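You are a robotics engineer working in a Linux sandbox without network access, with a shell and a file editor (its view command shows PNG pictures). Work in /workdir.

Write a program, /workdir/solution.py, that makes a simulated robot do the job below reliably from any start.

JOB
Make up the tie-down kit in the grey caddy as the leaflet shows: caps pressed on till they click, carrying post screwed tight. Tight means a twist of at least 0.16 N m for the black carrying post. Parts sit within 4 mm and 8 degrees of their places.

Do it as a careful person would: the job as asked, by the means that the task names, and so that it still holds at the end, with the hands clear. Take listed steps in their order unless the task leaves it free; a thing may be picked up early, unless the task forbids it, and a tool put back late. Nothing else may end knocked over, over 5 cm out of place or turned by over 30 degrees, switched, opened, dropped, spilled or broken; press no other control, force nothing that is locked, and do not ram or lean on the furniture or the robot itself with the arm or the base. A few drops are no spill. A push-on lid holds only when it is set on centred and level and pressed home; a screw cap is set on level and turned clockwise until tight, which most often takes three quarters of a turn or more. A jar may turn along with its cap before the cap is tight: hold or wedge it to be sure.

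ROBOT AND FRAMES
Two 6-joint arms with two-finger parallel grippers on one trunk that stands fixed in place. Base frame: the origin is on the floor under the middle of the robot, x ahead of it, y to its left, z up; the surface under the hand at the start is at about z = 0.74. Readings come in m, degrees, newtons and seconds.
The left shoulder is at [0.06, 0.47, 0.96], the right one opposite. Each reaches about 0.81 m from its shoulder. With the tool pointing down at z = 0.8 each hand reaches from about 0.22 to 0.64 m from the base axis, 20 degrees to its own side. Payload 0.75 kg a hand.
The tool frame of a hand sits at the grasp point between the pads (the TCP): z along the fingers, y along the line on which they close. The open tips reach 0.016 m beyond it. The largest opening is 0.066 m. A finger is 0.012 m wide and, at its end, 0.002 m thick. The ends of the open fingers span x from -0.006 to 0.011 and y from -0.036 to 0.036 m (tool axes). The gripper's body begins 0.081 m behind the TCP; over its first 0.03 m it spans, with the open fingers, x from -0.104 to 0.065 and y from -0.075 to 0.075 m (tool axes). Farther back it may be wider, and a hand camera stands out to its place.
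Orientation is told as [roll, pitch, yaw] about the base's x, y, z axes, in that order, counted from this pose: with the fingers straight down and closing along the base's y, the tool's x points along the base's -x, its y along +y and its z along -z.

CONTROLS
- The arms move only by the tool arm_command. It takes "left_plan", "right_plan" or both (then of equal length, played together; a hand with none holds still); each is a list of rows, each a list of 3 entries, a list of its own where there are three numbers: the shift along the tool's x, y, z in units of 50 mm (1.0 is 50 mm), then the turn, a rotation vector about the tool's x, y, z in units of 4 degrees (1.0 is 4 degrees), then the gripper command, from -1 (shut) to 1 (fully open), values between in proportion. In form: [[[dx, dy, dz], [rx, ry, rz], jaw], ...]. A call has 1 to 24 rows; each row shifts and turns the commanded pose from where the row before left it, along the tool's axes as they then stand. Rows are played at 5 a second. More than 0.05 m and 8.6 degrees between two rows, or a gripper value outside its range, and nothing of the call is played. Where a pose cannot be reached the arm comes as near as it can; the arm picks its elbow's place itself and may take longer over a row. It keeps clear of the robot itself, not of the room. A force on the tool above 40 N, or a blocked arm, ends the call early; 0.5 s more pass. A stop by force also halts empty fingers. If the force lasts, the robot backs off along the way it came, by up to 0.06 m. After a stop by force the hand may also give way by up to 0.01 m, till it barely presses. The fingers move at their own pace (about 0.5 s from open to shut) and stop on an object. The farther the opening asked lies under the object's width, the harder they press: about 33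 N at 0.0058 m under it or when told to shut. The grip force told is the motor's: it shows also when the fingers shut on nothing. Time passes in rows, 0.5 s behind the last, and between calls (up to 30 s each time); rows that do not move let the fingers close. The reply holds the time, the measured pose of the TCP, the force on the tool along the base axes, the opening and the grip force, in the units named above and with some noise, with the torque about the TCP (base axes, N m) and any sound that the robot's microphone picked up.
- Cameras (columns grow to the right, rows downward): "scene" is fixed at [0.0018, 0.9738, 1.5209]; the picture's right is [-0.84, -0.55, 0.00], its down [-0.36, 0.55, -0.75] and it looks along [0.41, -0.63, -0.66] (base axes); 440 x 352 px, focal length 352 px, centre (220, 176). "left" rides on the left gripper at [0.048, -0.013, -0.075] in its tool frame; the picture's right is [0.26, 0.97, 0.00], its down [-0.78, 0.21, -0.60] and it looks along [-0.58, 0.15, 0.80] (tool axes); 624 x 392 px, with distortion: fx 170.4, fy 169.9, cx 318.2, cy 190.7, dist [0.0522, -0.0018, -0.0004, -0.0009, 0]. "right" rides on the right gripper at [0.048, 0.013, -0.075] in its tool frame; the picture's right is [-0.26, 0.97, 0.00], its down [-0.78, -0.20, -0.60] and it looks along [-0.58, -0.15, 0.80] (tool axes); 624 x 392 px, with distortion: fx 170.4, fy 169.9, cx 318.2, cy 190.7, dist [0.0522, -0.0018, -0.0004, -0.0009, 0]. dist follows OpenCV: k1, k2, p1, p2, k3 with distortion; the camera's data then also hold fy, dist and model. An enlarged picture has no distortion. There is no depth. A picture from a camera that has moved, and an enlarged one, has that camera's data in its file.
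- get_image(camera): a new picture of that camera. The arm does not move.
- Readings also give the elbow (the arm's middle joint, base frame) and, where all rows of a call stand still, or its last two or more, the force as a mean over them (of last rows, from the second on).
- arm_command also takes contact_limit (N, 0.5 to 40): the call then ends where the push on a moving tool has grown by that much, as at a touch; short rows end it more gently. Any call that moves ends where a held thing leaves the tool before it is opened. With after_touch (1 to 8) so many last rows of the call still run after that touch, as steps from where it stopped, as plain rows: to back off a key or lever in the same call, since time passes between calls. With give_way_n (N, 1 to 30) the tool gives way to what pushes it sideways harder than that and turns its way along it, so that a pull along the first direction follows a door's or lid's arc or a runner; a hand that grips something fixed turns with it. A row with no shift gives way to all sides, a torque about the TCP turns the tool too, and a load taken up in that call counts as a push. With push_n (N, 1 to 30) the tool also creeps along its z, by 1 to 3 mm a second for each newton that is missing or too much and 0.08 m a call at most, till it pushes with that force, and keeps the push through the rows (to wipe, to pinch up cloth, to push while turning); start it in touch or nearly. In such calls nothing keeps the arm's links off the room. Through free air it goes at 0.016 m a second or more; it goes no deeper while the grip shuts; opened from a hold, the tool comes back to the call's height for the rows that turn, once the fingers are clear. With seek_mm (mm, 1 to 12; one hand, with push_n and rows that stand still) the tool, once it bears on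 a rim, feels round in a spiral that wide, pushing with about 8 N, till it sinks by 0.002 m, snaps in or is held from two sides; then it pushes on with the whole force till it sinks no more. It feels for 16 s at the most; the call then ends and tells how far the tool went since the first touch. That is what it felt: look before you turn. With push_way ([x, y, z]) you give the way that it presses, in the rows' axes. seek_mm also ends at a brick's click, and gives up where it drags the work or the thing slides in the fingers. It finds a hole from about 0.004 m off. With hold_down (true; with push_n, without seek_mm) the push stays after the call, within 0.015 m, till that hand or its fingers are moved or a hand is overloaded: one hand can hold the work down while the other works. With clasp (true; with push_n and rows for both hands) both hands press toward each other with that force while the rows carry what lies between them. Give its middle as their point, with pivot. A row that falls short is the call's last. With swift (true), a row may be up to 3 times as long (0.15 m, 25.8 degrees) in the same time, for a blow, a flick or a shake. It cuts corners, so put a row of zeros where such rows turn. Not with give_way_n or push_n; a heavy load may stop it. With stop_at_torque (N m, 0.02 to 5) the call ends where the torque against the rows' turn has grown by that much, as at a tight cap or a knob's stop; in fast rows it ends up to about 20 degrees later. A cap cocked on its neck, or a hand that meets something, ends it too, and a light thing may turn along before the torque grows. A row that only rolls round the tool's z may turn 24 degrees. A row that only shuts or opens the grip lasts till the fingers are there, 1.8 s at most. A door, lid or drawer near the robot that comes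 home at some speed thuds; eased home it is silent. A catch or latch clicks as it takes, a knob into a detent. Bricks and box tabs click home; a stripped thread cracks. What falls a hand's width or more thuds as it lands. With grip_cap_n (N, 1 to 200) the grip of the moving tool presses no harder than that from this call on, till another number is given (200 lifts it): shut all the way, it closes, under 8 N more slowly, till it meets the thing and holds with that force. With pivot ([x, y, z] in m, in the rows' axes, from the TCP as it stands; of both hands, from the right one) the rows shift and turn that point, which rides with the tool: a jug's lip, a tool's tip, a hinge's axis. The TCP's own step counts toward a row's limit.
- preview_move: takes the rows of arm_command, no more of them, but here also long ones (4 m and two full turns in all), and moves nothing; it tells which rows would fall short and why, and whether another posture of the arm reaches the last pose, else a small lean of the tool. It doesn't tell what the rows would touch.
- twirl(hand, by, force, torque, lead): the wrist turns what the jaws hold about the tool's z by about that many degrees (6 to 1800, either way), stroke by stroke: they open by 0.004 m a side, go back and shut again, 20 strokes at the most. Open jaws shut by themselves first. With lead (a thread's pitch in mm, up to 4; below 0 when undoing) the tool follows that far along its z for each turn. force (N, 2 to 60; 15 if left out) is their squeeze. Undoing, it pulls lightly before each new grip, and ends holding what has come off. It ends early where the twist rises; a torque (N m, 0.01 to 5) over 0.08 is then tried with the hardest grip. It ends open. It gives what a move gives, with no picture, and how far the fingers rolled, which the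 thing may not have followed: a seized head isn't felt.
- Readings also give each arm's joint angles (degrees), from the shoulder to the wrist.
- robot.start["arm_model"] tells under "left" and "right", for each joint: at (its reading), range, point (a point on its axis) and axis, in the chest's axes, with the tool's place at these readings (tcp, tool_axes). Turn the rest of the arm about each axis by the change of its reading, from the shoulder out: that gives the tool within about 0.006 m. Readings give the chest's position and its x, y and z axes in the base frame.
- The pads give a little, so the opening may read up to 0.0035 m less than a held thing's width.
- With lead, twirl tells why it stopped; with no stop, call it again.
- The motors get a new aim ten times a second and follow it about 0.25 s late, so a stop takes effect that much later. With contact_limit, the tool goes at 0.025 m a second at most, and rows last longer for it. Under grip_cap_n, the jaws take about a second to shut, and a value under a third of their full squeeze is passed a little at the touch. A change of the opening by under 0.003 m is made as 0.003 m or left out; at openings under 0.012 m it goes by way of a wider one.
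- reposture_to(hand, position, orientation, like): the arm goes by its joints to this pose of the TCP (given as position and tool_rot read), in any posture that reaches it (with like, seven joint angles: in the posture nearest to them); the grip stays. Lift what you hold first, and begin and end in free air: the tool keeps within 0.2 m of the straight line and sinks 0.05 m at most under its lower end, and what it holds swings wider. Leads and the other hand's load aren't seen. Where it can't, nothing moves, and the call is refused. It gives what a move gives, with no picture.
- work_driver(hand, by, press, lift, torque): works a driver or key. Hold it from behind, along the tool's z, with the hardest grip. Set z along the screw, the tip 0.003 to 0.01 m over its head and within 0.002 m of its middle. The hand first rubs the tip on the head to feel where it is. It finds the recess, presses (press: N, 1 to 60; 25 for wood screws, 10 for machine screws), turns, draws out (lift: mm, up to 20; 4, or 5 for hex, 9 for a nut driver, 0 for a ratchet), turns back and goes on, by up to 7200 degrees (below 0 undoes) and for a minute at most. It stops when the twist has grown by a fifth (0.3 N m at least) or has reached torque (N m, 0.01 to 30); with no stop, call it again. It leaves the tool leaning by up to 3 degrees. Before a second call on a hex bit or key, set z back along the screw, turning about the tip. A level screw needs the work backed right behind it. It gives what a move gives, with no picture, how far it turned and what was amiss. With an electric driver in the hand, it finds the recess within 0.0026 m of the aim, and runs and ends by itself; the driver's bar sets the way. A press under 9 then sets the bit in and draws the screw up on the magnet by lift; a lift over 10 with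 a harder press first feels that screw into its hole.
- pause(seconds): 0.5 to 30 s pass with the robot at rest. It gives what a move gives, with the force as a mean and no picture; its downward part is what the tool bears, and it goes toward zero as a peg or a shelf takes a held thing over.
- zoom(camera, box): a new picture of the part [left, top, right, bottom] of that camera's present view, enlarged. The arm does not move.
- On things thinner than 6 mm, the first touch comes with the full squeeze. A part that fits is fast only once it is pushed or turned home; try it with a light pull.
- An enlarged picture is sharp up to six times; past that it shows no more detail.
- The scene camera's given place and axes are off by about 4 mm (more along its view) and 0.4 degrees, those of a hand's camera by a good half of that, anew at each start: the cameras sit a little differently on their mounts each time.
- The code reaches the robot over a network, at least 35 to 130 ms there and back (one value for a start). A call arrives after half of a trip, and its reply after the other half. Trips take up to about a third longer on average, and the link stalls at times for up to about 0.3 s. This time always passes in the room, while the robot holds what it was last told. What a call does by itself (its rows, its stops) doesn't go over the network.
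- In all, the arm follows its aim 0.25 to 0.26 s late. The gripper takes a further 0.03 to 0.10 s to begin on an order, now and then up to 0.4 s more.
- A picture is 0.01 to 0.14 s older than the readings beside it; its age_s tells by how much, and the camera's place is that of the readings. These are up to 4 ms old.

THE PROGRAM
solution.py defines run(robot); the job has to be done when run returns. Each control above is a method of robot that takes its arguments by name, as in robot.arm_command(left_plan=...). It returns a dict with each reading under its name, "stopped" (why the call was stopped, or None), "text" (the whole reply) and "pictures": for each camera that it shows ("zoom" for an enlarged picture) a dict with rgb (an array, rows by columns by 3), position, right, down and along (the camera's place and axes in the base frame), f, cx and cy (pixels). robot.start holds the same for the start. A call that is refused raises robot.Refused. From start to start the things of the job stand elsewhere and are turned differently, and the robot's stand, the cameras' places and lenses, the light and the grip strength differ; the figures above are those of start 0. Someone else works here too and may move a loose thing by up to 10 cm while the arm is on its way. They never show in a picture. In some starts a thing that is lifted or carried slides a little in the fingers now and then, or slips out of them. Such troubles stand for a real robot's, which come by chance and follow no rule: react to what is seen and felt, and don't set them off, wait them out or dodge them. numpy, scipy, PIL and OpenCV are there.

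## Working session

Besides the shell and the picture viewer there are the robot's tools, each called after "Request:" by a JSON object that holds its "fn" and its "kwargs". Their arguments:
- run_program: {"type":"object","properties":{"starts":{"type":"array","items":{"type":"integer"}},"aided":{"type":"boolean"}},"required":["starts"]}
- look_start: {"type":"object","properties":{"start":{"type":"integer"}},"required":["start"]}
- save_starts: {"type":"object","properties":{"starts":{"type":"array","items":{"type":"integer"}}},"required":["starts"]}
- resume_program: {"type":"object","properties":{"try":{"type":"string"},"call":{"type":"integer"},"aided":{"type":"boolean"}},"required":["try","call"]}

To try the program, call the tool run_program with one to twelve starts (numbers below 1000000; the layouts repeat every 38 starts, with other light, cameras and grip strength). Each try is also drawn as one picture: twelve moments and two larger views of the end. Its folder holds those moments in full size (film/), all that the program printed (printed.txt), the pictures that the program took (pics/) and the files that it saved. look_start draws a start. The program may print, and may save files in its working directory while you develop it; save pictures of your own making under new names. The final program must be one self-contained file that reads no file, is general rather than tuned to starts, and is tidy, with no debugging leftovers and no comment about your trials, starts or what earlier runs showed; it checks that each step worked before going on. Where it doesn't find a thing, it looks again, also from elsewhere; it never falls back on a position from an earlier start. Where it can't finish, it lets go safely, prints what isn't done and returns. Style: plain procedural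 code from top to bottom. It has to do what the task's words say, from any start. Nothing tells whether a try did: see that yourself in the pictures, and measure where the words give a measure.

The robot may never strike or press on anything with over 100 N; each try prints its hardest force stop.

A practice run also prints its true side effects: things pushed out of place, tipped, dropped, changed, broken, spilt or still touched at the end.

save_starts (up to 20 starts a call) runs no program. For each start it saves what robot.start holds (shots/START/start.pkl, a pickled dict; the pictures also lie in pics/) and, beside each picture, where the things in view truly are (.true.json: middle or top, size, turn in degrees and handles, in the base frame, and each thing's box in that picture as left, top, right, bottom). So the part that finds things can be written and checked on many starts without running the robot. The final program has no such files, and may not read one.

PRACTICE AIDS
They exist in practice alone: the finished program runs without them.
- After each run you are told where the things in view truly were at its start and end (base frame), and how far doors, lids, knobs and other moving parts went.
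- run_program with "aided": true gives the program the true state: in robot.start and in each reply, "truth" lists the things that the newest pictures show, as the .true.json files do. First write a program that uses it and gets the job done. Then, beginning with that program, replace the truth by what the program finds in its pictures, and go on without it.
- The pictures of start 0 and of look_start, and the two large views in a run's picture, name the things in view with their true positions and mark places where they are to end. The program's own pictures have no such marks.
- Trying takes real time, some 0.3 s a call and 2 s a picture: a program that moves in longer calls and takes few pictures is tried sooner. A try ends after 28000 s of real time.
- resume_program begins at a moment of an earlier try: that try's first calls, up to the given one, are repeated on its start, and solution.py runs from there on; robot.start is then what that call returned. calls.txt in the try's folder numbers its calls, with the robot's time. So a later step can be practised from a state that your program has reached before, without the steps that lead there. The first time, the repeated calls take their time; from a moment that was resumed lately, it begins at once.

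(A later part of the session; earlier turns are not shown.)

```bash
cd /workdir; cat src/10_geom.py src/20_models.py
```

```text
"""Make up the tie-down kit in the grey caddy, in the order of the leaflet.

Lengths are metres and angles radians; a pose is a 4 x 4 matrix. The hand
cameras are matched against edge models of the caddy and of the parts. That
corrects the arms' readings, and it shows where a held part is over its seat.
"""
from functools import cache

import cv2
import numpy as np
from scipy.spatial.transform import Rotation

MM = 0.001
DEG = np.pi / 180
TABLE = 0.74
HANDS = ("left", "right")
SIDE = {"left": 1, "right": -1}
inv = np.linalg.inv
norm = np.linalg.norm


# ---------------------------------------------------------------- poses

def shift(x, y, z):
    T = np.eye(4)
    T[:3, 3] = x, y, z
    return T


def spin(axis, angle):
    """A turn about the x (0), y (1) or z (2) axis; an array of angles gives an array of poses."""
    T = np.tile(np.eye(4), np.shape(angle) + (1, 1))
    i, j = (axis + 1) % 3, (axis + 2) % 3
    T[..., i, i] = T[..., j, j] = np.cos(angle)
    T[..., j, i] = np.sin(angle)
    T[..., i, j] = -np.sin(angle)
    return T


def flat(x, y, z, yaw):
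    return shift(x, y, z) @ spin(2, yaw)


def raised(T, height):
    return shift(0, 0, height) @ T


def nudge(d):
    """The pose of a shift and a rotation vector."""
    T = shift(*d[:3])
    T[:3, :3] = cv2.Rodrigues(np.array(d[3:], float))[0]
    return T


def offset(A, B):
    """The shift and the rotation vector that lead from pose A to pose B, in A's axes."""
    D = inv(A) @ B
    return np.r_[D[:3, 3], Rotation.from_matrix(D[:3, :3]).as_rotvec()]


def adjoint(T):
    """Carries a small motion given in the frame T over into the frame that T is given in."""
    A = np.zeros((6, 6))
    A[:3, :3] = A[3:, 3:] = T[:3, :3]
    A[:3, 3:] = np.cross(T[:3, 3], T[:3, :3].T).T
    return A


def apply(T, points):
    return points @ T[:3, :3].T + T[:3, 3]


def placed(poses, points):
    return points @ np.swapaxes(poses[..., :3, :3], -1, -2) + poses[..., None, :3, 3]


def apart(A, B):
    return norm(A[:2, 3] - B[:2, 3])


def wrap(angle):
    return (angle + np.pi) % (2 * np.pi) - np.pi


def spread(mm, degrees):
    """Six standard deviations, of a shift and of a turn."""
    return np.r_[np.ones(3) * mm * MM, np.ones(3) * degrees * DEG]


DOWN = spin(1, np.pi)

# ---------------------------------------------------------------- shapes (drawn in mm)

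def ring(x, y, z, r, n=32, phase=0.0):
    a = np.arange(n) * 2 * np.pi / n + phase
    return np.stack([x + r * np.cos(a), y + r * np.sin(a), np.full(n, z)], 1) * MM


def rect(x, y, z, half_x, half_y):
    return np.array([[x + i * half_x, y + j * half_y, z] for i, j in ((-1, -1), (1, -1), (1, 1), (-1, 1))]) * MM


def prism(top, foot=0.0):
    return np.vstack([top, top * [1, 1, 0] + [0, 0, foot * MM]])


def lathe(profile, n=40, phase=0.0):
    return np.vstack([ring(0, 0, z, r, n, phase) for z, r in profile])


def marks(step, on_top=(), round_side=(), strokes=()):
    """Points on edges, their directions and the way they face; the pattern's own tone lies to their left.

    Loops are closed and face up or outward; a stroke is given by its two ends and the way it faces.
    """
    strokes = [np.array(stroke) * MM for stroke in strokes]
    for n, loop in enumerate([*on_top, *round_side]):
        strokes += [(a, b, [0, 0, 1] if n < len(on_top) else (a + b) * [1, 1, 0]) for a, b in zip(loop, np.roll(loop, -1, 0))]
    found = []
    for a, b, facing in strokes:
        count = max(1, round(norm(b - a) / (step * MM)))
        found += [(a + (b - a) * (i + 0.5) / count, (b - a) / norm(b - a), facing / norm(facing)) for i in range(count)]
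    return np.array(found).reshape(-1, 3, 3).transpose(1, 0, 2)


def hook_solids():
    """A wire that runs round the small eye, along the bar and round the big loop."""
    eye = np.linspace(343 * DEG, np.pi / 2 - BAR_ANGLE, 14)
    loop = np.linspace(-np.pi / 2 - BAR_ANGLE, 117 * DEG, 16)
    around = np.arange(12) * np.pi / 6
    cuts = []
    for x, r, angles, sign in ((-34, 10, eye, 1), (25.5, 18, loop, -1)):
        for a in angles:
            reach = r + sign * 3.9 * np.cos(around)
            cuts.append(np.stack([x + reach * np.cos(a), reach * np.sin(a), 4 + 3.9 * np.sin(around)], 1) * MM)
    return [np.vstack(pair) for pair in zip(cuts, cuts[1:])]


def finger_solids(gap):
    """Both fingers in the tool frame: first the two tips, then their roots."""
    cuts = [(15.5, -1, 9, 0, 1.2), (-27, -15.8, 17.8, 4, 19.4), (-42, -22, 27, 5, 27), (-68, -17, 24, 5, 27)]
    return [np.array([(x, side * (gap / MM / 2 + y), z) for z, x0, x1, y0, y1 in piece
                      for x in (x0, x1) for y in (y0, y1)]) * MM
            for piece in (cuts[:2], cuts[1:]) for side in (-1, 1)]


BAR_ANGLE = np.arcsin(28 / 59.5)
FLOOR = 8
CORNERS = ((1, 1), (-1, 1), (-1, -1), (1, -1))
RIBS = (-78, -26, 26, 78)
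POST_LENGTH = 102
RIM = 25.4
RIBS_AND_PEGS = ([rect(x, -47, 22, 10.6, 1.2) for x in RIBS]
                 + [ring(x - 33.9, 62, 28, 4.6, 12) for x in (-54, 54)]
                 + [ring(x + 25.5, 62, 27.4, 12.4, 24) for x in (-54, 54)])
CADDY_TOPS = (RIBS_AND_PEGS + [rect(136 * i, 76 * j, 22.5, 12.6, 12.6) for i, j in CORNERS]
              + [ring(x, 0, 69.2, 3.7, 12) for x in (-95, 95)] + [ring(0, 0, 12, 17.8), ring(0, 0, 24.4, 3, 8)])
SPINDLES = [ring(x, 0, 59, 5.7, 12) for x in (-95, 95)]
CADDY_WALLS = [rect(158 * i, 0, RIM, 2, 100) for i in (-1, 1)] + [rect(0, 98 * j, RIM, 160, 2) for j in (-1, 1)]
GUARD_TOPS = rect(0, 18.7, 45, 20.5, 1.8), rect(18.7, 0, 45, 1.8, 20.5)
COIL = [lathe([(0, 26.6), (0.5, 27), (24.3, 27), (24.8, 26.6)])]
SOLIDS = {
    "caddy": [prism(top) for top in CADDY_TOPS + SPINDLES + CADDY_WALLS + [rect(0, 0, FLOOR, 160, 100)]],
    "buckle": [prism(rect(0, 0, 14, 17, 23))],
    "lever": [prism(rect(0, -4, 12.5, 13, 17), 4)],
    "hook": hook_solids(),
    "blue": COIL,
    "yellow": COIL,
    "cap": [lathe([(0, 15), (14.5, 15)])],
    "guard": [np.vstack([prism(rect(0, 19, 44.3, 21, 2)), GUARD_TOPS[0]]), np.vstack([prism(rect(19, 0, 44.3, 2, 21)), GUARD_TOPS[1]])],
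    "guard top": [prism(top, 44.6) for top in GUARD_TOPS],
    "post": [lathe([(0, 17.6), (5.2, 17.6)]), lathe([(5, 8.2), (75, 8)], 20), lathe([(75, 8), (81.5, 12.3)], 20),
             lathe([(81, 15), (83, 19.8), (98, 19.8), (POST_LENGTH, 15.8)], 8, np.pi / 8)],
}

POINTS = {kind: np.vstack(solids) for kind, solids in SOLIDS.items()}
MIDDLES = {kind: (points.min(0) + points.max(0)) / 2 for kind, points in POINTS.items()}

# What is matched against pictures: the outline of some solids, and marked edges.
PATTERNS = {kind: (solids, marks(1)) for kind, solids in SOLIDS.items()}
PATTERNS["caddy"] = [], marks(3.5, CADDY_TOPS + [rect(0, 0, RIM, 160.2, 100.2), rect(0, 0, RIM, 155.9, 95.9)[::-1]])
PATTERNS["buckle"] = [], marks(1.5, [rect(x, 0, 13.7, 1.7, 22.8) for x in (-15.1, 15.1)] + [rect(0, 20.4, 6.5, 12, 2.1)])
PATTERNS["lever"] = [], marks(0.7, strokes=[
    ((13.1, -20, 13.7), (13.1, 11, 13.7), (0, 0, 1)), ((-13.1, 11, 13.7), (-13.1, -20, 13.7), (0, 0, 1)),
    ((11, 12.7, 12.5), (-11, 12.7, 12.5), (0, -1, 0)), ((-11, -21, 4), (11, -21, 4), (0, -1, 0.3)),
    ((-11, -21, 12.5), (11, -21, 12.5), (0, 1, 0)), ((11, 10.3, 5.5), (-11, 10.3, 5.5), (0, 1, 0.3))])
PATTERNS["guard"] = SOLIDS["guard"], marks(0.8, [np.array(
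    [(20.5, 20.5, 45), (-20.5, 20.5, 45), (-20.5, 17, 45), (17, 17, 45), (17, -20.5, 45), (20.5, -20.5, 45)]) * MM])
PATTERNS["blue"] = PATTERNS["yellow"] = COIL, marks(
    1.2, [ring(0, 0, 25, 9.1, 64)[::-1]], [ring(0, 0, 17.2, 27.2, 64)[::-1], ring(0, 0, 9.8, 27.2, 64)])
CADDY_POINTS = PATTERNS["caddy"][1][0]

# How each kind may lie on the table (the first is the way it goes in), and the turns that leave it the same.
LYING_POST = shift(-POST_LENGTH / 2 * MM, 0, 18 * MM) @ spin(1, np.pi / 2)
RESTS = {kind: [np.eye(4)] for kind in SOLIDS}
RESTS["post"].append(LYING_POST)
ROUND = ("blue", "yellow", "cap")
PLAIN = ("buckle", "guard", "post")
TIPPING = {"buckle": 55, "hook": 65, "blue": 48, "yellow": 48, "cap": 45, "guard": 14, "post": 12}

# The leaflet's steps: each part and its place in the caddy's frame.
SEATS = ([("buckle", flat(x * MM, -62 * MM, FLOOR * MM, 0)) for x in RIBS]
         + [("hook", flat(x * MM, 62 * MM, (FLOOR + z) * MM, 0)) for z in (0, 8) for x in (-54, 54)]
         + [(kind, flat(x * MM, 0, (FLOOR + z) * MM, 0))
            for kind, z in (("blue", 0), ("yellow", 25), ("cap", 50)) for x in (-95, 95)]
         + [("guard", flat(133.5 * i * MM, 73.5 * j * MM, FLOOR * MM, n * np.pi / 2))
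            for n, (i, j) in enumerate(CORNERS)]
         + [("post", flat(0, 0, 12 * MM, 0))])
```

```bash
cd /workdir; cat src/30_vision.py src/40_arm.py
```

```text
# ---------------------------------------------------------------- fitting a shape to a picture

def pixels(pic, X):
    """Where points given in the camera's frame show in the picture."""
    return X[..., :2] / np.maximum(X[..., 2:], 0.002) * pic["f"] + [pic["cx"] - 0.5, pic["cy"] - 0.5]


def sample(image, u):
    """The image's values at an array of places."""
    places = u.reshape(-1, u.shape[-2], 2).astype(np.float32)
    values = cv2.remap(image, places[..., 0], places[..., 1], cv2.INTER_LINEAR, borderMode=cv2.BORDER_REPLICATE)
    return values.reshape(u.shape[:-1] + image.shape[2:])


def tone(kind, rgb):
    """A number for each colour that is higher on a thing of this kind than around it, by about 1."""
    r, g, b = np.moveaxis(np.log(rgb + 12), -1, 0)
    if kind in ("caddy", "buckle"):
        return (r + g + b) * 2.0
    if kind in ("hook", "cap"):
        return (r - g) * 2.5
    if kind == "lever":
        return -g * 1.2
    if kind == "guard top":
        return (r - g) * 4.0
    if kind == "guard":
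        return (r - g) * 4.0 - g * 1.5
    if kind == "blue":
        return (b - r) * 3.0
    if kind == "yellow":
        return (r - b) * 2.0
    return -g * 2.5


def blank(pic):
    return np.zeros(pic["rgb"].shape[:2], np.uint8)


def paint(pic, mask, solids, T):
    """Adds the shadow that solids at the pose T (camera frame) throw in the picture to a mask."""
    for solid in solids:
        X = apply(T, solid)
        if X[:, 2].max() > 0.01:
            hull = cv2.convexHull(np.clip(pixels(pic, X), -8000, 8000).astype(np.float32))
            cv2.fillConvexPoly(mask, np.round(hull * 8).astype(np.int32), 1, shift=3)
    return mask


def grown(mask, by):
    return cv2.dilate(mask, cv2.getStructuringElement(cv2.MORPH_ELLIPSE, (2 * by + 1, 2 * by + 1)))


def outline(pic, solids, T, step):
    """Points on the outline of the solids as the camera sees them, and their outward normals."""
    points, normals, hulls = [], [], []
    for solid in solids:
        X = apply(T, solid)
        u = pixels(pic, X)
        a = cv2.convexHull(u.astype(np.float32), returnPoints=False)[:, 0]
        b = np.roll(a, -1)
        length = norm(u[b] - u[a], axis=1) + 1e-9
        n = (u[b] - u[a])[:, ::-1] * [1, -1] / length[:, None]
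        hulls.append((n, (n * u[a]).sum(1)))
        run = np.r_[0, np.cumsum(length)]
        at = np.arange(step / 2, min(run[-1], 4000), step)
        e = np.searchsorted(run, at) - 1
        t = (at - run[e]) / length[e]
        t = t * X[a[e], 2] / (t * X[a[e], 2] + (1 - t) * X[b[e], 2])
        points.append(solid[a[e]] + (solid[b[e]] - solid[a[e]]) * t[:, None])
        normals.append(n[e])
    points, normals = np.vstack(points), np.vstack(normals)
    beside = pixels(pic, apply(T, points)) + 1.5 * normals
    free = np.all([(beside @ n.T - c).max(1) > 0 for n, c in hulls], 0)
    return points[free], normals[free]


def edges(pic, pattern, T, cover):
    """The edge points of a pattern that are in plain view: model points, pixels and normals."""
    solids, marked = pattern
    sight = inv(T)[:3, 3] - marked[0]
    points, ways, _ = marked[:, (sight * marked[2]).sum(1) > 0.2 * norm(sight, axis=1)]
    n = (pixels(pic, apply(T, points + ways * 1e-4)) - pixels(pic, apply(T, points)))[:, ::-1] * [-1, 1]
    n /= norm(n, axis=1)[:, None] + 1e-12
    if solids:
        points, n = map(np.vstack, zip((points, n), outline(pic, solids, T, 3.0)))
    u = pixels(pic, apply(T, points))
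    rows, columns = cover.shape
    ok = (u > 3).all(1) & (u < [columns - 4, rows - 4]).all(1) & (apply(T, points)[:, 2] > 0.02)
    ok[ok] = cover[tuple(np.round(u[ok, ::-1]).astype(int).T)] == 0
    return points[ok], u[ok], n[ok]


def edge_peaks(pic, kind, u, n, reach):
    """Along each normal, the offsets that were tried and how much each looks like this kind's edge."""
    s = np.arange(-reach - 2, reach + 2.01, 0.5)
    colour = sample(pic["smooth"], u[:, None] + n[:, None] * s[:, None])
    slope = norm(colour[:, 2:] - colour[:, :-2], axis=2)
    before, here, after = slope[:, 2:-4], slope[:, 3:-3], slope[:, 4:-2]
    level = tone(kind, colour)
    contrast = np.clip(level[:, 1:-7] - level[:, 7:-1], 0, 1)
    peak = (here >= before) & (here > after) & (contrast > 0.2)
    between = 0.25 * (after - before) / np.maximum(2 * here - before - after, 1e-6)
    return s[4:-4] + np.clip(between, -0.25, 0.25), contrast * peak * np.minimum(here / 12, 1)


def fit(pic, kind, T, cover, sigma, reaches=(6, 4, 2.5, 2), frame=np.eye(4), pattern=None):
    """Refines a pose (camera frame) on the picture's edges.

    sigma says how far the pose may stray, along and about the axes of frame (model frame).
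    Returns the pose, the share of the visible edge that was found, and the information matrix.
    """
    start, bias = T, 0.0
    prior = np.zeros((7, 7))
    prior[:6, :6] = adjoint(inv(frame)) / sigma[:, None]
    prior[6, 6] = 1 / 0.3
    for reach in reaches:
        points, u, n = edges(pic, pattern or PATTERNS[kind], T, cover)
        if len(points) < 15:
            return T, 0.0, np.zeros((6, 6))
        s, strength = edge_peaks(pic, kind, u, n, reach)
        pull = 0.3 * min(1, np.sqrt(150 / len(points))) * 2 / max(reach, 2) / 0.3
        for width in reach * np.array([0.7, 0.5, 0.35, 0.3]):
            X = apply(T, points)
            miss = s - ((pixels(pic, X) - u) * n).sum(1)[:, None] - bias
            share = strength * np.exp(-0.5 * (miss / width) ** 2)
            weight = share.sum(1) / (share.sum(1) + 0.25) * strength.max(1)
            error = (share * miss).sum(1) / (share.sum(1) + 1e-9)
            g = np.c_[n, -(n * X[:, :2]).sum(1) / X[:, 2]] * (pic["f"] / X[:, 2:]) @ T[:3, :3]
            J = np.c_[g, np.cross(points, g), np.ones(len(g))]
            info = J.T @ (J * (weight * pull ** 2)[:, None])
            strayed = np.r_[offset(start, T), bias]
            d = np.linalg.solve(info + prior.T @ prior, J.T @ (error * weight) * pull ** 2 - prior.T @ prior @ strayed)
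            T, bias = T @ nudge(d[:6]), bias + d[6]
    found = np.minimum(1, 2 * (strength * (np.abs(miss) < 1)).max(1)).mean()
    return T, found, info[:6, :6]


def grid(step, *spans):
    """Shifts on a grid; each span is a direction with the least and the most way along it."""
    ways = np.meshgrid(*[np.arange(least, most + step / 2, step) for _, least, most in spans])
    return sum(way.reshape(-1, 1) * span[0] for way, span in zip(ways, spans))


def scan(pic, kind, poses, shifts, cover, blur):
    """Gives each pose the shift (camera frame) that lays its edges best on the picture's; returns them, the best first."""
    level = cv2.GaussianBlur(tone(kind, pic["smooth"]), (0, 0), blur) * blur
    slopes = np.dstack(np.gradient(level)[::-1]) * (cover == 0)[..., None]
    slopes = cv2.copyMakeBorder(slopes.astype(np.float32), 1, 1, 1, 1, cv2.BORDER_CONSTANT)
    results = []
    for T in poses:
        points, _, n = edges(pic, PATTERNS[kind], T, blank(pic))
        some = slice(None, None, len(n) // 200 + 1)
        scores = np.zeros(1)
        if len(n):
            u = pixels(pic, apply(T, points[some]) + shifts[:, None])
            scores = np.clip(-(sample(slopes, u + 1) * n[some]).sum(2), -0.15, 0.22).sum(1) / (len(n[some]) + 10)
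        results.append((scores.max(), shift(*shifts[scores.argmax()]) @ T))
    return [T for _, T in sorted(results, key=lambda result: -result[0])]


def rays(pic, u):
    """The lines of sight through pixels, in the camera's frame."""
    xy = (u + 0.5 - [pic["cx"], pic["cy"]]) / pic["f"]
    return np.concatenate([xy, np.ones(xy.shape[:-1] + (1,))], -1)


# ---------------------------------------------------------------- the arms

UPPER_ARM, FOREARM, HAND = np.hypot(0.3, 0.05955), 0.3, 0.1997
CRANK = np.arctan2(0.05955, 0.3)
LIMITS = np.array([[-150, 150], [-60, 68], [26, 168], [-80, 80], [10, 123], [-172, 172]]) * DEG
LAG_GAIN = np.array([0.1, 0.3, 0.1, 0.1, 0.25, 0.1])
OPEN = 0.066

cell = {}
arms = {hand: {} for hand in HANDS}


class Trouble(Exception):
    """A step has failed; it may be tried again."""


def shoulder(hand):
    return np.array([0.06, 0.47 * SIDE[hand], 0.96])


def forward(hand, q):
    """The tool's pose, as the motors read it, for joint angles."""
    q = np.moveaxis(q, -1, 0)
    return (shift(*shoulder(hand)) @ spin(2, q[0]) @ spin(1, q[1] + CRANK) @ shift(0, 0, UPPER_ARM)
            @ spin(1, q[2] - CRANK) @ shift(0, 0, FOREARM) @ spin(2, q[3]) @ spin(1, q[4]) @ spin(2, q[5])
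            @ shift(0, 0, HAND))


def backward(hand, T):
    """The joint angles for one or many poses; out of reach, the elbow comes out straight."""
    x, y, z = np.moveaxis(T[..., :3, 3] - HAND * T[..., :3, 2] - shoulder(hand), -1, 0)
    waist, far, slope = np.arctan2(y, x), np.sqrt(x * x + y * y + z * z), np.arctan2(np.hypot(x, y), z)
    upper = slope - np.arccos(np.clip((UPPER_ARM ** 2 + far ** 2 - FOREARM ** 2) / (2 * UPPER_ARM * far), -1, 1))
    fore = slope + np.arccos(np.clip((FOREARM ** 2 + far ** 2 - UPPER_ARM ** 2) / (2 * FOREARM * far), -1, 1))
    M = spin(1, -fore) @ spin(2, -waist) @ T
    return np.stack([waist, upper - CRANK, fore - upper + CRANK, np.arctan2(M[..., 1, 2], M[..., 0, 2]),
                     np.arccos(np.clip(M[..., 2, 2], -1, 1)), np.arctan2(M[..., 2, 1], -M[..., 2, 0])], -1)


def true_tool(hand, q, errors=None):
    """Where the tool truly is. An arm's errors are a shift of its base, six joint offsets and a tool offset."""
    e = arms[hand]["errors"] if errors is None else errors
    return shift(*e[:3]) @ forward(hand, q + e[3:9]) @ nudge(e[9:])


def joints_for(hand, T):
    e = arms[hand]["errors"]
    return backward(hand, shift(*-e[:3]) @ T @ inv(nudge(e[9:]))) - e[3:9]


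def tool(hand):
    return true_tool(hand, arms[hand]["q"])


def leeway(q):
    """The angle by which the joints keep within their limits."""
    return np.minimum(q - LIMITS[:, 0], LIMITS[:, 1] - q).min(-1)


def take_readings(reply):
    cell["heard"] += reply.get("heard", "")
    for hand in HANDS:
        if hand + "_position" in reply:
            T = shift(*reply[hand + "_position"])
            T[:3, :3] = Rotation.from_euler("xyz", reply[hand + "_tool_rot"], degrees=True).as_matrix()
            arms[hand].update(q=backward(hand, T @ DOWN), gap=reply[hand + "_finger_gap"], twist=reply[hand + "_ft_torque"][2])
    return reply


def resync(hand):
    """Commands the pose that the arm has, so that the command is known again."""
    q = arms[hand]["q"]
    T = forward(hand, q)
    like = np.insert(q * [-SIDE[hand], 1, 1, -SIDE[hand], 1, -SIDE[hand]], 2, 0) / DEG
    angles = Rotation.from_matrix((T @ DOWN)[:3, :3]).as_euler("xyz", degrees=True)
    take_readings(cell["robot"].reposture_to(hand=hand, position=list(T[:3, 3]), orientation=list(angles), like=list(like)))
    arms[hand]["aim"] = q


def lag(hand, q):
    """Reading minus command for joints that come to rest after a move backward (row 0) and forward (row 1)."""
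    reach = norm(apply(forward(hand, q), np.array([0, 0, -0.1]))[:2] - shoulder(hand)[:2])
    usual = [[0.15, 0.3 + 4.9 * reach, 0.75, 0.1, 0.25, 0.2], [-0.15, 1.55 * reach - 0.45, -0.1, -0.05, -0.2, -0.2]]
    return np.array(usual) * DEG + arms[hand]["lag"]


def follow(hand, path, gap=None, **options):
    """Leads the joints through a list of angles, with each command ahead by what friction and weight take off it.

    Returns whether the end was reached; only a stop that the options ask for may end it sooner without Trouble.
    """
    arm = arms[hand]
    arm["asked"] = arm["asked"] if gap is None else gap
    jaw = float(np.clip(2 * arm["asked"] / OPEN - 1, -1, 1))
    start = reached = arm["q"]
    rows, ways = [], np.zeros(6, int)
    for q in path:
        moving = np.abs(q - reached) > 0.06 * DEG
        ways = np.where(moving, q > reached, ways)
        reached = np.where(moving, q, reached)
        aim = np.where(reached != start, q - lag(hand, q)[ways, range(6)], arm["aim"])
        whole = offset(forward(hand, arm["aim"]), forward(hand, aim))
        pieces = int(max(norm(whole[:3]) / 0.048, norm(whole[3:]) / (8.3 * DEG))) + 1
        poses = forward(hand, np.linspace(arm["aim"], aim, pieces + 1))
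        for step in map(offset, poses, poses[1:]):
            rows.append([list(step[:3] / 0.05), list(step[3:] / (4 * DEG)), jaw])
        arm["aim"] = aim
    for first in range(0, len(rows), 24):
        stopped = take_readings(cell["robot"].arm_command(**{hand + "_plan": rows[first:first + 24]}, **options))["stopped"]
        if stopped:
            resync(hand)
            if options and "left the tool" not in stopped:
                return False
            raise Trouble(f"the {hand} arm was {stopped}")
    surprise = arm["q"] - arm["aim"] - lag(hand, arm["q"])[ways, range(6)]
    if not options:
        arm["lag"][ways, range(6)] += LAG_GAIN * np.clip(surprise, -0.5 * DEG, 0.5 * DEG) * (reached != start)
    return True


def eased(length):
    """Fractions of a way that takes this many rows at full speed, with a soft start and a soft end."""
    n = int(length * 1.3) + 2
    speed = np.minimum(1, np.minimum(np.arange(n) + 1, (n - np.arange(n) - 0.6) * 0.7) / 2)
    return np.cumsum(speed) / speed.sum()


def line(hand, A, B, step=0.03):
    """Joint angles along the straight way between two poses of the tool."""
    d = offset(A, B)
    fractions = eased(max(norm(d[:3]) / step, norm(d[3:]) / (7 * DEG)))
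    return list(joints_for(hand, np.array([A @ nudge(d * t) for t in fractions])))


def sweep(hand, a, b):
    """Joint angles along the even way between two postures."""
    far = norm(forward(hand, a)[:3, 3] - forward(hand, b)[:3, 3])
    return [a + (b - a) * t for t in eased(max(far / 0.035, np.abs(b - a).max() / (7.5 * DEG)))]


def move(hand, goal, gap=None, step=0.03, **options):
    return follow(hand, line(hand, tool(hand), goal, step), gap, **options)


def align(hand, goal, within):
    """Moves to a pose a little lower, and puts the tool right again while the readings show it too far aside."""
    move(hand, goal, step=0.008)
    for _ in range(2):
        if apart(tool(hand), goal) > within:
            move(hand, raised(goal, min(0, tool(hand)[2, 3] - goal[2, 3]) - 0.5 * MM))


def lower(hand, goal):
    """Goes straight down to a pose, or till something bears the tool."""
    for _ in range(8):
        before = tool(hand)[2, 3] - goal[2, 3]
        move(hand, raised(goal, max(0, before - 0.02)), step=0.005, contact_limit=12)
        after = tool(hand)[2, 3] - goal[2, 3]
        if after < 1.5 * MM or after > before - 2 * MM:
            break


def roll(hand, angle, pace, **options):
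    """Turns only the last joint, to this angle and by so much a row."""
    q, start = arms[hand]["q"], arms[hand]["aim"][5]
    angles = np.linspace(start, angle, int(abs(angle - start) / pace) + 2)[1:]
    return follow(hand, [np.r_[q[:5], a] for a in angles], **options)


def stay(hand, rows=1, gap=None):
    """Lets the arm come to rest, or the fingers move."""
    follow(hand, [arms[hand]["q"]] * rows, gap)
```

```bash
cd /workdir; cat src/50_see.py
```

```text
# ---------------------------------------------------------------- pictures, the caddy and the arms' errors

GRID = 0.004
ORIGIN = np.array([0.0, -0.8])
PLACES = np.stack(np.meshgrid(np.arange(250), np.arange(500), indexing="ij"), -1) * GRID + ORIGIN
ERROR_SPREAD = np.r_[np.array([2, 2, 3]) * MM, np.array([0.5, 1, 1, 2, 2, 4]) * DEG, spread(1.5, 0.8)]
SLOTS = {"left": np.r_[0:15, 30:33], "right": np.r_[15:33]}

loose = []
seated = []


def given_pose(pic):
    T = shift(*pic["position"])
    T[:3, :3] = Rotation.from_matrix(np.stack([pic["right"], pic["down"], pic["along"]], 1)).as_matrix()
    return T


def look(hand, point=None, zoom=1.0):
    """A picture without distortion from a hand's camera, enlarged round a point of the room."""
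    arm = arms[hand]
    half = np.array(arm["lens"]["rgb"].shape[1::-1]) / 2
    middle = half
    if point is not None:
        X = apply(inv(tool(hand) @ arm["mount"]), np.asarray(point))
        middle = pixels(arm["lens"], X * [1, 1, 1 / (1 + 0.05 * (X[0] ** 2 + X[1] ** 2) / X[2] ** 2)])
    middle = np.clip(middle, half / zoom, 2 * half - half / zoom)
    box = [int(round(v)) for v in np.r_[middle - half / zoom, middle + half / zoom]]
    pic = dict(cell["robot"].zoom(camera=hand, box=box)["pictures"]["zoom"], hand=hand, gap=arm["gap"], load=arm["load"])
    pic["q"] = arm["q"] = backward(hand, given_pose(pic) @ inv(arm["given mount"]))
    pic["smooth"] = cv2.GaussianBlur(pic["rgb"].astype(np.float32), (0, 0), 0.7)
    return pic


def camera(pic):
    return true_tool(pic["hand"], pic["q"]) @ arms[pic["hand"]]["mount"]


def hidden(pic, things=(), with_load=True):
    """What the hand's fingers and their load hide, and these things, each given as (kind, pose in the room)."""
    hand, view = inv(arms[pic["hand"]]["mount"]), inv(camera(pic))
    mask = paint(pic, blank(pic), finger_solids(pic["gap"]), hand)
    if with_load and pic["load"]:
        paint(pic, mask, SOLIDS[pic["load"]["kind"]], hand @ pic["load"]["held"])
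    for kind, pose in things:
        paint(pic, mask, SOLIDS[kind], view @ pose)
    return grown(mask, 2 + int(pic["f"] / 130))


def screened(pic, kind, T):
    """What the fingers and the things on the map of heights hide of a part at the pose T (camera frame)."""
    C, mask = camera(pic), blank(pic)
    points, u, _ = edges(pic, PATTERNS[kind], T, mask)
    X = apply(C @ T, points)[:, None]
    sight = X + (C[:3, 3] - X) * np.linspace(0.03, 0.8, 80)[:, None]
    behind = (sight[..., 2] - TABLE < height_at("heights", sight) - 2 * MM).any(1)
    mask[tuple(np.round(u[behind, ::-1]).astype(int).T)] = 1
    return grown(mask, 7) | hidden(pic, with_load=False)


def in_caddy(caddy):
    return [(kind, caddy @ seat) for kind, seat in seated]


def colours(pic):
    """Masks of the mat and of what may be each kind of part, by their colours against the mat's."""
    if "colours" not in pic:
        r, g, b = np.moveaxis(np.log((pic["smooth"] + 8) / (arms[pic["hand"]]["mat"] + 8)), -1, 0)
        red, blue = r - g, b - g
        mat = (np.abs(red) < 0.1) & (np.abs(blue) < 0.1) & (g > -0.75)
        plain = ~mat & (np.abs(red - 0.15) < 0.25) & (np.abs(blue - 0.1) < 0.25)
        dark = plain & (g < -0.55)
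        pic["colours"] = {"mat": mat, "buckle": plain, "guard": dark, "post": dark, "lever": plain & (g < -0.35), "black": plain & (g < -1.15),
                          "guard top": plain & (red > 0.13), "blue": blue > 0.42,
                          "hook": (red > 0.5) & (blue > -0.18), "cap": (red > 0.6) & (blue <= -0.18),
                          "yellow": (red > 0.15) & (red <= 0.6) & (blue < -0.4)}
    return pic["colours"]


def mat_colour(pics):
    rgb = np.vstack([pic["smooth"][::3, ::3].reshape(-1, 3) for pic in pics])
    return np.median(rgb[(rgb[:, 1] > 1.1 * rgb[:, 0]) & (rgb[:, 1] > 1.03 * rgb[:, 2]) & (rgb[:, 1] > 50)], 0)


def lifted(pic, mask, points):
    """A picture's mask at points of the room; 0 outside the view."""
    X = apply(inv(camera(pic)), points)
    u = np.clip(pixels(pic, X), -10, 2000).astype(np.float32)
    return cv2.remap(mask.astype(np.float32), u[..., 0], u[..., 1], cv2.INTER_LINEAR) * (X[..., 2] > 0.01)


def on_table(pic, u, height=0.0):
    C = camera(pic)
    ray = rays(pic, np.asarray(u, float)) @ C[:3, :3].T
    return C[:3, 3] + ray * (TABLE + height - C[2, 3]) / np.minimum(ray[..., 2:], -0.01)


def mat_votes(pics):
    """For each place of the table's plane: how many pictures show it, and how many show bare mat there."""
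    points = np.dstack([PLACES, np.full(PLACES.shape[:2], TABLE)])
    shown, bare = np.zeros((2,) + PLACES.shape[:2], np.float32)
    for pic in pics:
        clear = hidden(pic) == 0
        shown += lifted(pic, clear, points)
        bare += lifted(pic, clear & colours(pic)["mat"], points)
    return shown, bare


def calibrate_fingers(pics):
    """Moves the camera's place on its hand to where the fingertips show in these pictures."""
    arm = arms[pics[0]["hand"]]
    moves = []
    for pic in pics:
        solids, T = finger_solids(pic["gap"]), inv(arm["given mount"])
        cover = grown(paint(pic, blank(pic), solids[2:], T), int(pic["f"] / 12))
        T, found, _ = fit(pic, "finger", T, cover, spread(2.5, 0.05), (12, 8, 5, 3, 2), pattern=(solids[:2], marks(1)))
        if found > 0.5:
            moves.append(inv(T)[:3, 3] - arm["given mount"][:3, 3])
    if moves:
        arm["mount"] = shift(*np.median(moves, 0)) @ arm["given mount"]


def caddy_pose():
    x, y, yaw = cell["state"][30:]
    return flat(x, y, TABLE, yaw)


def over_caddy(place, margin=0.0):
    return (np.abs(apply(inv(caddy_pose()), place)[..., :2]) < np.array([0.16, 0.1]) + margin).all(-1)


def doubt_caddy(mm, degrees):
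    cell["covariance"][30:, 30:] += np.diag([mm * MM, mm * MM, degrees * DEG]) ** 2


def expected_caddy(pic, x):
    """The caddy in the camera's frame for a guess of this arm's errors and of the caddy's place, and its slopes."""
    def pose(v):
        return inv(true_tool(pic["hand"], pic["q"], v[:15]) @ arms[pic["hand"]]["mount"]) @ flat(v[15], v[16], TABLE, v[17])
    T = pose(x)
    return T, np.array([offset(T, pose(x + step)) for step in np.eye(18) * 1e-5]).T / 1e-5


def learn(pic, T, info):
    """A Kalman step on the arms' errors and the caddy's place. A sighting that doesn't agree is turned down."""
    slots, start, P = SLOTS[pic["hand"]], cell["state"], cell["covariance"]
    noise = adjoint(inv(T)) * spread(0.6, 0.2)
    noise = noise @ noise.T + 2 * inv(info + np.diag(spread(50, 10) ** -2))
    x = start
    for _ in range(3):
        expected, H = expected_caddy(pic, x[slots])
        miss = offset(expected, T) + H @ (x - start)[slots]
        S = H @ P[np.ix_(slots, slots)] @ H.T + noise
        gain = P[:, slots] @ H.T @ inv(S)
        x = start + gain @ miss
    if miss @ inv(S) @ miss > 40:
        return False
    cell["state"][:], cell["covariance"] = x, P - gain @ S @ gain.T
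    return True


def sight_caddy(pic, pose, rough, things=()):
    """Fits the caddy near a pose of the room; returns it in the camera's frame, the share found and the information."""
    view = inv(camera(pic))
    cover = hidden(pic, in_caddy(pose) + list(things))
    about_lens = shift(*inv(view @ pose)[:3, 3])
    if not rough:
        sigma = np.r_[4 * MM, 4 * MM, 1.2 * MM, 0.35 * DEG, 0.35 * DEG, 1.5 * DEG]
        return fit(pic, "caddy", view @ pose, cover, sigma, (10, 6, 4, 2.5, 2), about_lens)
    poses = [view @ pose @ spin(2, turn * DEG) for turn in range(-8, 9, 2)]
    shifts = grid(1.5 * norm((view @ pose)[:3, 3]) / pic["f"], *[(view[:3, axis], -0.035, 0.035) for axis in (0, 1)])
    T = scan(pic, "caddy", poses, shifts, cover, 1.5)[0]
    return fit(pic, "caddy", T, cover, spread(20, 4), (12, 8, 6, 4, 2.5, 2))


def share_in_view(pic, caddy):
    return lifted(pic, hidden(pic) == 0, apply(caddy, CADDY_POINTS)[None]).mean()


def right_way_round(pic, T):
    """By how much the ribs and pegs fit a picture better with the caddy at T (camera frame) than turned about."""
    pattern = [], marks(1.5, RIBS_AND_PEGS)
    found = [fit(pic, "caddy", pose, hidden(pic), spread(1, 0.3), (3, 2), pattern=pattern)[1] for pose in (T, T @ spin(2, np.pi))]
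    return found[0] - found[1]


def locate_caddy(pics):
    """Searches wide pictures for a patch of the caddy's size with mat round it, and fits the caddy there."""
    shown, bare = mat_votes(pics)
    filled = (shown - 2 * bare) / (shown + 0.2)
    best = (-np.inf,)
    for yaw in cell["state"][32] + np.arange(-88, 92, 4) * DEG:
        spots = np.abs((np.indices((111, 111)).transpose(1, 2, 0) - 55) * GRID @ spin(2, yaw)[:2, :2])
        beyond = (spots - [0.162, 0.102]).max(2)
        inside, rim = (beyond < 0) & (beyond > -0.04), (beyond > 0.006) & (beyond < 0.03)
        scores = cv2.filter2D(filled, -1, (inside / inside.sum() - rim / rim.sum()).astype(np.float32),
                              borderType=cv2.BORDER_CONSTANT)
        best = max(best, (scores.max(), *PLACES.reshape(-1, 2)[scores.argmax()], yaw))
    _, x, y, yaw = best
    pose = flat(x, y, TABLE, yaw)
    views = sorted(pics, key=lambda pic: -share_in_view(pic, pose))[:4]
    sightings = [(pic, *sight_caddy(pic, pose, True)) for pic in views if share_in_view(pic, pose) > 0.35]
    if not seated and sum(right_way_round(pic, T) for pic, T, _, _ in sightings) < 0:
        yaw += np.pi
        sightings = [(pic, *sight_caddy(pic, flat(x, y, TABLE, yaw), True)) for pic, _, _, _ in sightings]
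    good = [sighting for sighting in sightings if sighting[2] > 0.45]
    if good:
        cell["state"][30:] = x, y, yaw
        doubt_caddy(40, 10)
    return any([learn(pic, T, info) for pic, T, _, info in good])


# ---------------------------------------------------------------- loose parts

def centre(kind, pose):
    return apply(pose, MIDDLES[kind])


def grounded(kind, pose):
    """A pose shifted so that the part's middle is over the origin and its lowest point at z = 0."""
    return shift(*-centre(kind, pose)[:2], -apply(pose, POINTS[kind])[:, 2].min()) @ pose


@cache
def lying(kind):
    """The poses in which a part may stand ready on a floor."""
    return [grounded(kind, spin(2, yaw * DEG) @ rest) for rest in RESTS[kind]
            for yaw in range(0, 180 if kind == "buckle" else 360, 360 if kind in ROUND + ("post",) and rest[2, 2] > 0.9 else 10)]


@cache
def tumbled(kind):
    """Poses turned every way, about 15 degrees apart; guards and coils are the same upside down."""
    return [grounded(kind, spin(2, yaw * DEG) @ spin(0, lean * DEG) @ spin(2, 2 * np.pi * way / ways))
            for lean in range(0, 91 if kind in ("guard", "blue", "yellow") else 181, 15) for yaw in range(0, 360, 15)
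            for ways in [1 if kind in ROUND + ("post",) else round(23 * np.sin(lean * DEG)) + 1] for way in range(ways)]


def lean_of(kind, poses):
    """The angle by which a part is tipped from the way it should lie."""
    lean = np.arccos(np.clip(poses[..., 2, 2], -1, 1))
    if kind == "post":
        return np.minimum(lean, np.abs(lean - np.pi / 2))
    return np.minimum(lean, np.pi - lean) if kind in ("guard", "blue", "yellow") else lean


def set_aside_known(pic, stray=None):
    """Marks what the fingers and the caddy hide as no evidence. The kind of a stray may lie in the caddy or on its like."""
    things = in_caddy(caddy_pose())
    if stray:
        things = [(kind, pose) for kind, pose in things if alike(kind, stray)]
    pic.update(clear=hidden(pic, things + [("caddy", caddy_pose())] * (not stray)) == 0, shared=0.4 * bool(stray))


def alike(kind, other):
    return kind == other or kind in PLAIN and other in PLAIN


def match(pic, place, kind, poses, reach=20):
    """Lays a part's outline, for each of these poses on the table under a place, best on the colours near that place.

    Returns the scores, and for each pose the line of sight on which the place would then lie.
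    """
    C = camera(pic)
    ahead = (place - C[:3, 3]) / norm(place - C[:3, 3])
    V = C @ nudge(np.r_[0, 0, 0, Rotation.align_vectors([C[:3, :3].T @ ahead], [[0, 0, 1]])[0].as_rotvec()])
    narrow = {"f": norm(place - C[:3, 3]) / (1.5 * MM), "cx": 45, "cy": 45}
    points = apply(V, rays(narrow, np.indices((90 + 2 * reach,) * 2)[::-1].transpose(1, 2, 0) - reach))
    kind = "lever" if kind == "buckle" and over_caddy(place, 0.02) else kind
    own = lifted(pic, colours(pic)[kind] * np.maximum(pic["clear"], pic["shared"]), points)
    beside = lifted(pic, colours(pic)[kind] & pic["clear"], points)
    if kind in PLAIN and not over_caddy(place, 0.02):
        beside = lifted(pic, ~colours(pic)["mat"] & pic["clear"], points)
    if kind == "buckle":
        own = own - 0.4 * lifted(pic, colours(pic)["black"] & pic["clear"], points)
    scores, sights = [], []
    for pose in poses:
        body = paint(narrow, np.zeros((90, 90), np.uint8), SOLIDS[kind], inv(V) @ shift(*place[:2], TABLE) @ pose)
        rim = grown(body, 4) - grown(body, 1)
        fits = (cv2.matchTemplate(own, body / np.float32(body.sum() + 1e-6), cv2.TM_CCORR)
                - cv2.matchTemplate(beside, rim / np.float32(rim.sum() + 1e-6), cv2.TM_CCORR))
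        scores.append(fits.max())
        sights.append(np.unravel_index(fits.argmax(), fits.shape)[::-1])
    return np.array(scores), rays(narrow, np.array(sights) - reach + 44.5) @ V[:3, :3].T


def recognise(pic, place, kinds, poses=None, reach=20):
    """The best score, kind and pose for what lies near a place of the table."""
    lens, found = camera(pic)[:3, 3], []
    for kind in kinds:
        scores, sights = match(pic, place, kind, poses or lying(kind), reach)
        best = scores.argmax()
        x, y, _ = lens + sights[best] * (place[2] - lens[2]) / sights[best, 2]
        found.append((scores[best], kind, shift(x, y, TABLE) @ (poses or lying(kind))[best]))
    return max(found, key=lambda result: result[0])


def recheck(pic, part, reach):
    """Matches a part again as it lies; returns the score and the pose."""
    place = centre(part["kind"], part["pose"])
    return recognise(pic, place, [part["kind"]], [shift(*-place[:2], -TABLE) @ part["pose"]], reach)[::2]


def grain(pic, place):
    """The size of a pixel at a place."""
    sight = place - camera(pic)[:3, 3]
    depth = max(sight @ camera(pic)[:3, 2], 0.01)
    return depth / pic["f"] * np.sqrt(depth / norm(sight))


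def patches(pic, kind, known):
    """The places on the table of patches in a kind's colour that the known parts don't explain."""
    rest = colours(pic)[kind] & pic["clear"] & (hidden(pic, [(part["kind"], part["pose"]) for part in known]) == 0)
    rest = cv2.morphologyEx(rest.astype(np.uint8), cv2.MORPH_OPEN, np.ones((2, 2), np.uint8))
    found = [(stats[4], on_table(pic, middle, 0.012)) for stats, middle in zip(*cv2.connectedComponentsWithStats(rest)[2:])]
    return [place for area, place in found[1:]
            if 2e-4 < area * grain(pic, place) ** 2 < 8e-3 and grain(pic, place) < 0.003 and map_value("table", place)]


def gap_between(part, other):
    return norm(centre(part["kind"], part["pose"]) - centre(other["kind"], other["pose"]))


def parts_in(pic):
    """The loose parts that a picture seems to show on the table."""
    found = []
    for kinds in (["hook"], ["blue"], ["yellow"], ["cap"], PLAIN, PLAIN):
        for place in patches(pic, kinds[0], found):
            score, kind, pose = recognise(pic, place, kinds)
            part = {"kind": kind, "pose": pose, "score": score, "stray": False}
            if score > 0.5 and all(gap_between(part, other) > 0.02 for other in found):
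                found.append(part)
    return found


def support(part, pics):
    """How well the pictures that show a part's place agree with it, the nearer ones first."""
    place, weights, scores = centre(part["kind"], part["pose"]), [0.02], [part["score"]]
    for pic in pics:
        shown = lifted(pic, pic["clear"], apply(part["pose"], POINTS[part["kind"]])[None]).mean()
        if shown > 0.85 and grain(pic, place) < 0.003:
            weights.append((0.3 / norm(place - camera(pic)[:3, 3])) ** 4)
            scores.append(recheck(pic, part, 7)[0])
    doubts = sum(kind == part["kind"] and norm(place - there) < 0.03 for kind, there in cell["misses"])
    return np.average(scores, weights=weights) * 0.8 ** doubts


def overlap(part, other):
    """Whether two parts of much the same colour can't both be where they seem to be."""
    if not alike(part["kind"], other["kind"]):
        return False
    hulls = [cv2.convexHull(apply(p["pose"], POINTS[p["kind"]])[:, :2].astype(np.float32) / MM) for p in (part, other)]
    shared = cv2.intersectConvexConvex(*hulls)[0] / min(map(cv2.contourArea, hulls))
    return shared > 0.3 or gap_between(part, other) < 0.04


def missing(kind):
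    """How many parts of a kind are neither in the caddy, nor in a hand, nor known to lie somewhere."""
    known = [part["kind"] for part in loose] + [arms[hand]["load"]["kind"] for hand in HANDS if arms[hand]["load"]]
    return sum(wanted == kind for wanted, _ in SEATS[len(seated):]) - known.count(kind)


def forget(part):
    loose[:] = [other for other in loose if other is not part]


def note_parts(pics):
    """Renews the list of loose parts with what these pictures show; it holds no more of a kind than the kit needs."""
    for pic in pics:
        set_aside_known(pic)
    candidates = [part for pic in pics for part in parts_in(pic)] + loose
    for part in candidates:
        part["score"] = support(part, pics)
    loose.clear()
    for part in sorted(candidates, key=lambda part: -part["score"]):
        if part["score"] > 0.35 and missing(part["kind"]) > 0 and not any(overlap(part, other) for other in loose):
            loose.append(part)


def tumbled_at(pics, place, kind, before):
    """The score and the pose of a part that lies any way up near a place; before is its pose when last seen."""
    poses = np.array(tumbled(kind))
    prior = 0.015 * poses[:, :3, 2] @ before[:3, 2] - 3 * placed(poses, MIDDLES[kind][None])[:, 0, 2]
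    prior -= prior.max()
    likely = np.argsort(-match(pics[0], place, kind, poses)[0] - prior)[:250]
    scores, sights = map(np.array, zip(*[match(pic, place, kind, poses[likely]) for pic in pics]))
    best = (scores.mean(0) + prior[likely]).argmax()
    across = [np.eye(3) - np.outer(sight, sight) / (sight @ sight) for sight in sights[:, best]]
    lenses = [camera(pic)[:3, 3] for pic in pics]
    meet = np.linalg.solve(sum(across) + 0.001 * np.eye(3), sum(map(np.dot, across, lenses)) + 0.001 * place)
    floor = FLOOR * MM * over_caddy(meet, -0.005)
    height = meet[2] - place[2] if meet[2] - place[2] > floor + 6 * MM else floor
    scatter = max(norm(A @ (meet - lens)) for A, lens in zip(across, lenses))
    return scores[:, best].mean() - 10 * scatter, shift(*meet[:2], TABLE + height) @ poses[likely[best]]


def find_stray(pics, kind, before):
    """Searches for a part that may have fallen, also in the caddy, and adds it to the loose parts."""
    found, tried = [], []
    for pic in pics:
        set_aside_known(pic, kind)
    places = [place for pic in pics for place in patches(pic, "lever" if kind == "buckle" else kind, loose)]
    for place in sorted(places, key=lambda place: norm(place - before[:3, 3])):
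        views = [pic for pic in pics if lifted(pic, hidden(pic) == 0, place + ring(0, 0, 0, 15)[None]).mean() > 0.8]
        if len(tried) < 5 and len(views) > 1 and all(norm(place - other) > 0.03 for other in tried):
            tried.append(place)
            score, pose = tumbled_at(sorted(views, key=lambda pic: grain(pic, place))[:3], place, kind, before)
            ready = lean_of(kind, pose) < 20 * DEG and not over_caddy(centre(kind, pose), 0.012)
            part = {"kind": kind, "pose": laid_flat(kind, pose) if ready else pose, "score": score, "stray": not ready}
            if score > 0.45 and all(gap_between(part, other) > 0.02 for other in loose if alike(kind, other["kind"])):
                found.append(part)
    if found and missing(kind) > 0:
        loose.append(max(found, key=lambda part: part["score"]))


def lever_first(pic, T):
    """Whether a buckle fitted at T lies the other way round: its slot's end differs in colour from the lever."""
    ends = []
    for y in (0, 15, -15):
        points = np.array([[(x, y + along, 12) for x in range(-8, 9, 2)] for along in range(-4, 5)]) * MM
        r, g, b = np.log(sample(pic["smooth"], pixels(pic, apply(T, points))).reshape(-1, 3).T + 8)
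        ends.append(np.stack([3 * (r - g), 3 * (b - g), g], 1))
    lever = np.median(ends[0], 0)
    return norm(ends[1] - lever, axis=1).mean() < norm(ends[2] - lever, axis=1).mean()


def laid_flat(kind, pose):
    """The nearest pose in which the part rests on the table."""
    rest = max(RESTS[kind], key=lambda rest: rest[2, :3] @ pose[2, :3])
    turn = (pose @ inv(rest))[:2, :2]
    level = flat(0, 0, TABLE, np.arctan2(turn[1, 0] - turn[0, 1], turn[0, 0] + turn[1, 1])) @ rest
    return shift(*(centre(kind, pose) - centre(kind, level))[:2], 0) @ level


def inspect(hand, part):
    """A loose part's pose as this hand finds it in a close picture; None if it isn't where it was."""
    pic = look(hand, centre(part["kind"], part["pose"]), 1.9)
    set_aside_known(pic, part["stray"] and part["kind"])
    if part["stray"]:
        score, part["pose"] = recheck(pic, part, 10)
        return part["pose"] if score > 0.35 else None
    kind = "guard top" if part["kind"] == "guard" else part["kind"]
    place = centre(kind, part["pose"])
    score, _, pose = recognise(pic, place, [kind])
    if score > 0.2 and norm(centre(kind, pose) - place) > 0.02:
        place = centre(kind, pose)
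        score, _, pose = recognise(pic, place, [kind])
    if score < 0.35 or kind in PLAIN and score < recognise(pic, place, PLAIN)[0] - 0.08:
        return None
    view, cover = inv(camera(pic)), hidden(pic)
    sigma = np.r_[5 * MM, 5 * MM, 1.5 * MM, 0.5 * DEG, 0.5 * DEG, 8 * DEG]
    fits = []
    for start in pose @ spin(2, np.array([0, 15, 30] if kind == "post" else [0]) * DEG):
        level = inv(start) @ shift(*centre(kind, start))
        fits.append(fit(pic, kind, view @ start, cover, sigma, (10, 7, 4, 2.5, 2), level))
    T, found, _ = max(fits, key=lambda result: result[1])
    if kind == "buckle" and lever_first(pic, T):
        T, found, _ = fit(pic, kind, T @ spin(2, np.pi), cover, sigma, (6, 4, 2.5, 2), level)
    part.update(pose=laid_flat(kind, camera(pic) @ T), score=max(score, found))
    return camera(pic) @ T if found > 0.25 and score + found > 0.9 else None


def map_value(name, points):
    index = np.clip(np.round((points[..., :2] - ORIGIN) / GRID).astype(int), 0, np.array(PLACES.shape[:2]) - 1)
    return cell[name][index[..., 0], index[..., 1]]


def map_table(pics):
    """The table is the hull of the bare mat; what stands on it, or beyond it, is in the hands' way."""
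    bare = cv2.morphologyEx((mat_votes(pics)[1] > 0.8).astype(np.uint8), cv2.MORPH_OPEN, np.ones((3, 3), np.uint8))
    _, labels, stats, _ = cv2.connectedComponentsWithStats(bare)
    cell["bare"] = (stats[labels, 4] > 300) & (labels > 0)
    hull = cv2.convexHull(cv2.findNonZero(cell["bare"].astype(np.uint8)))
    cell["table"] = cv2.fillConvexPoly(np.zeros_like(bare), hull, 1)
```

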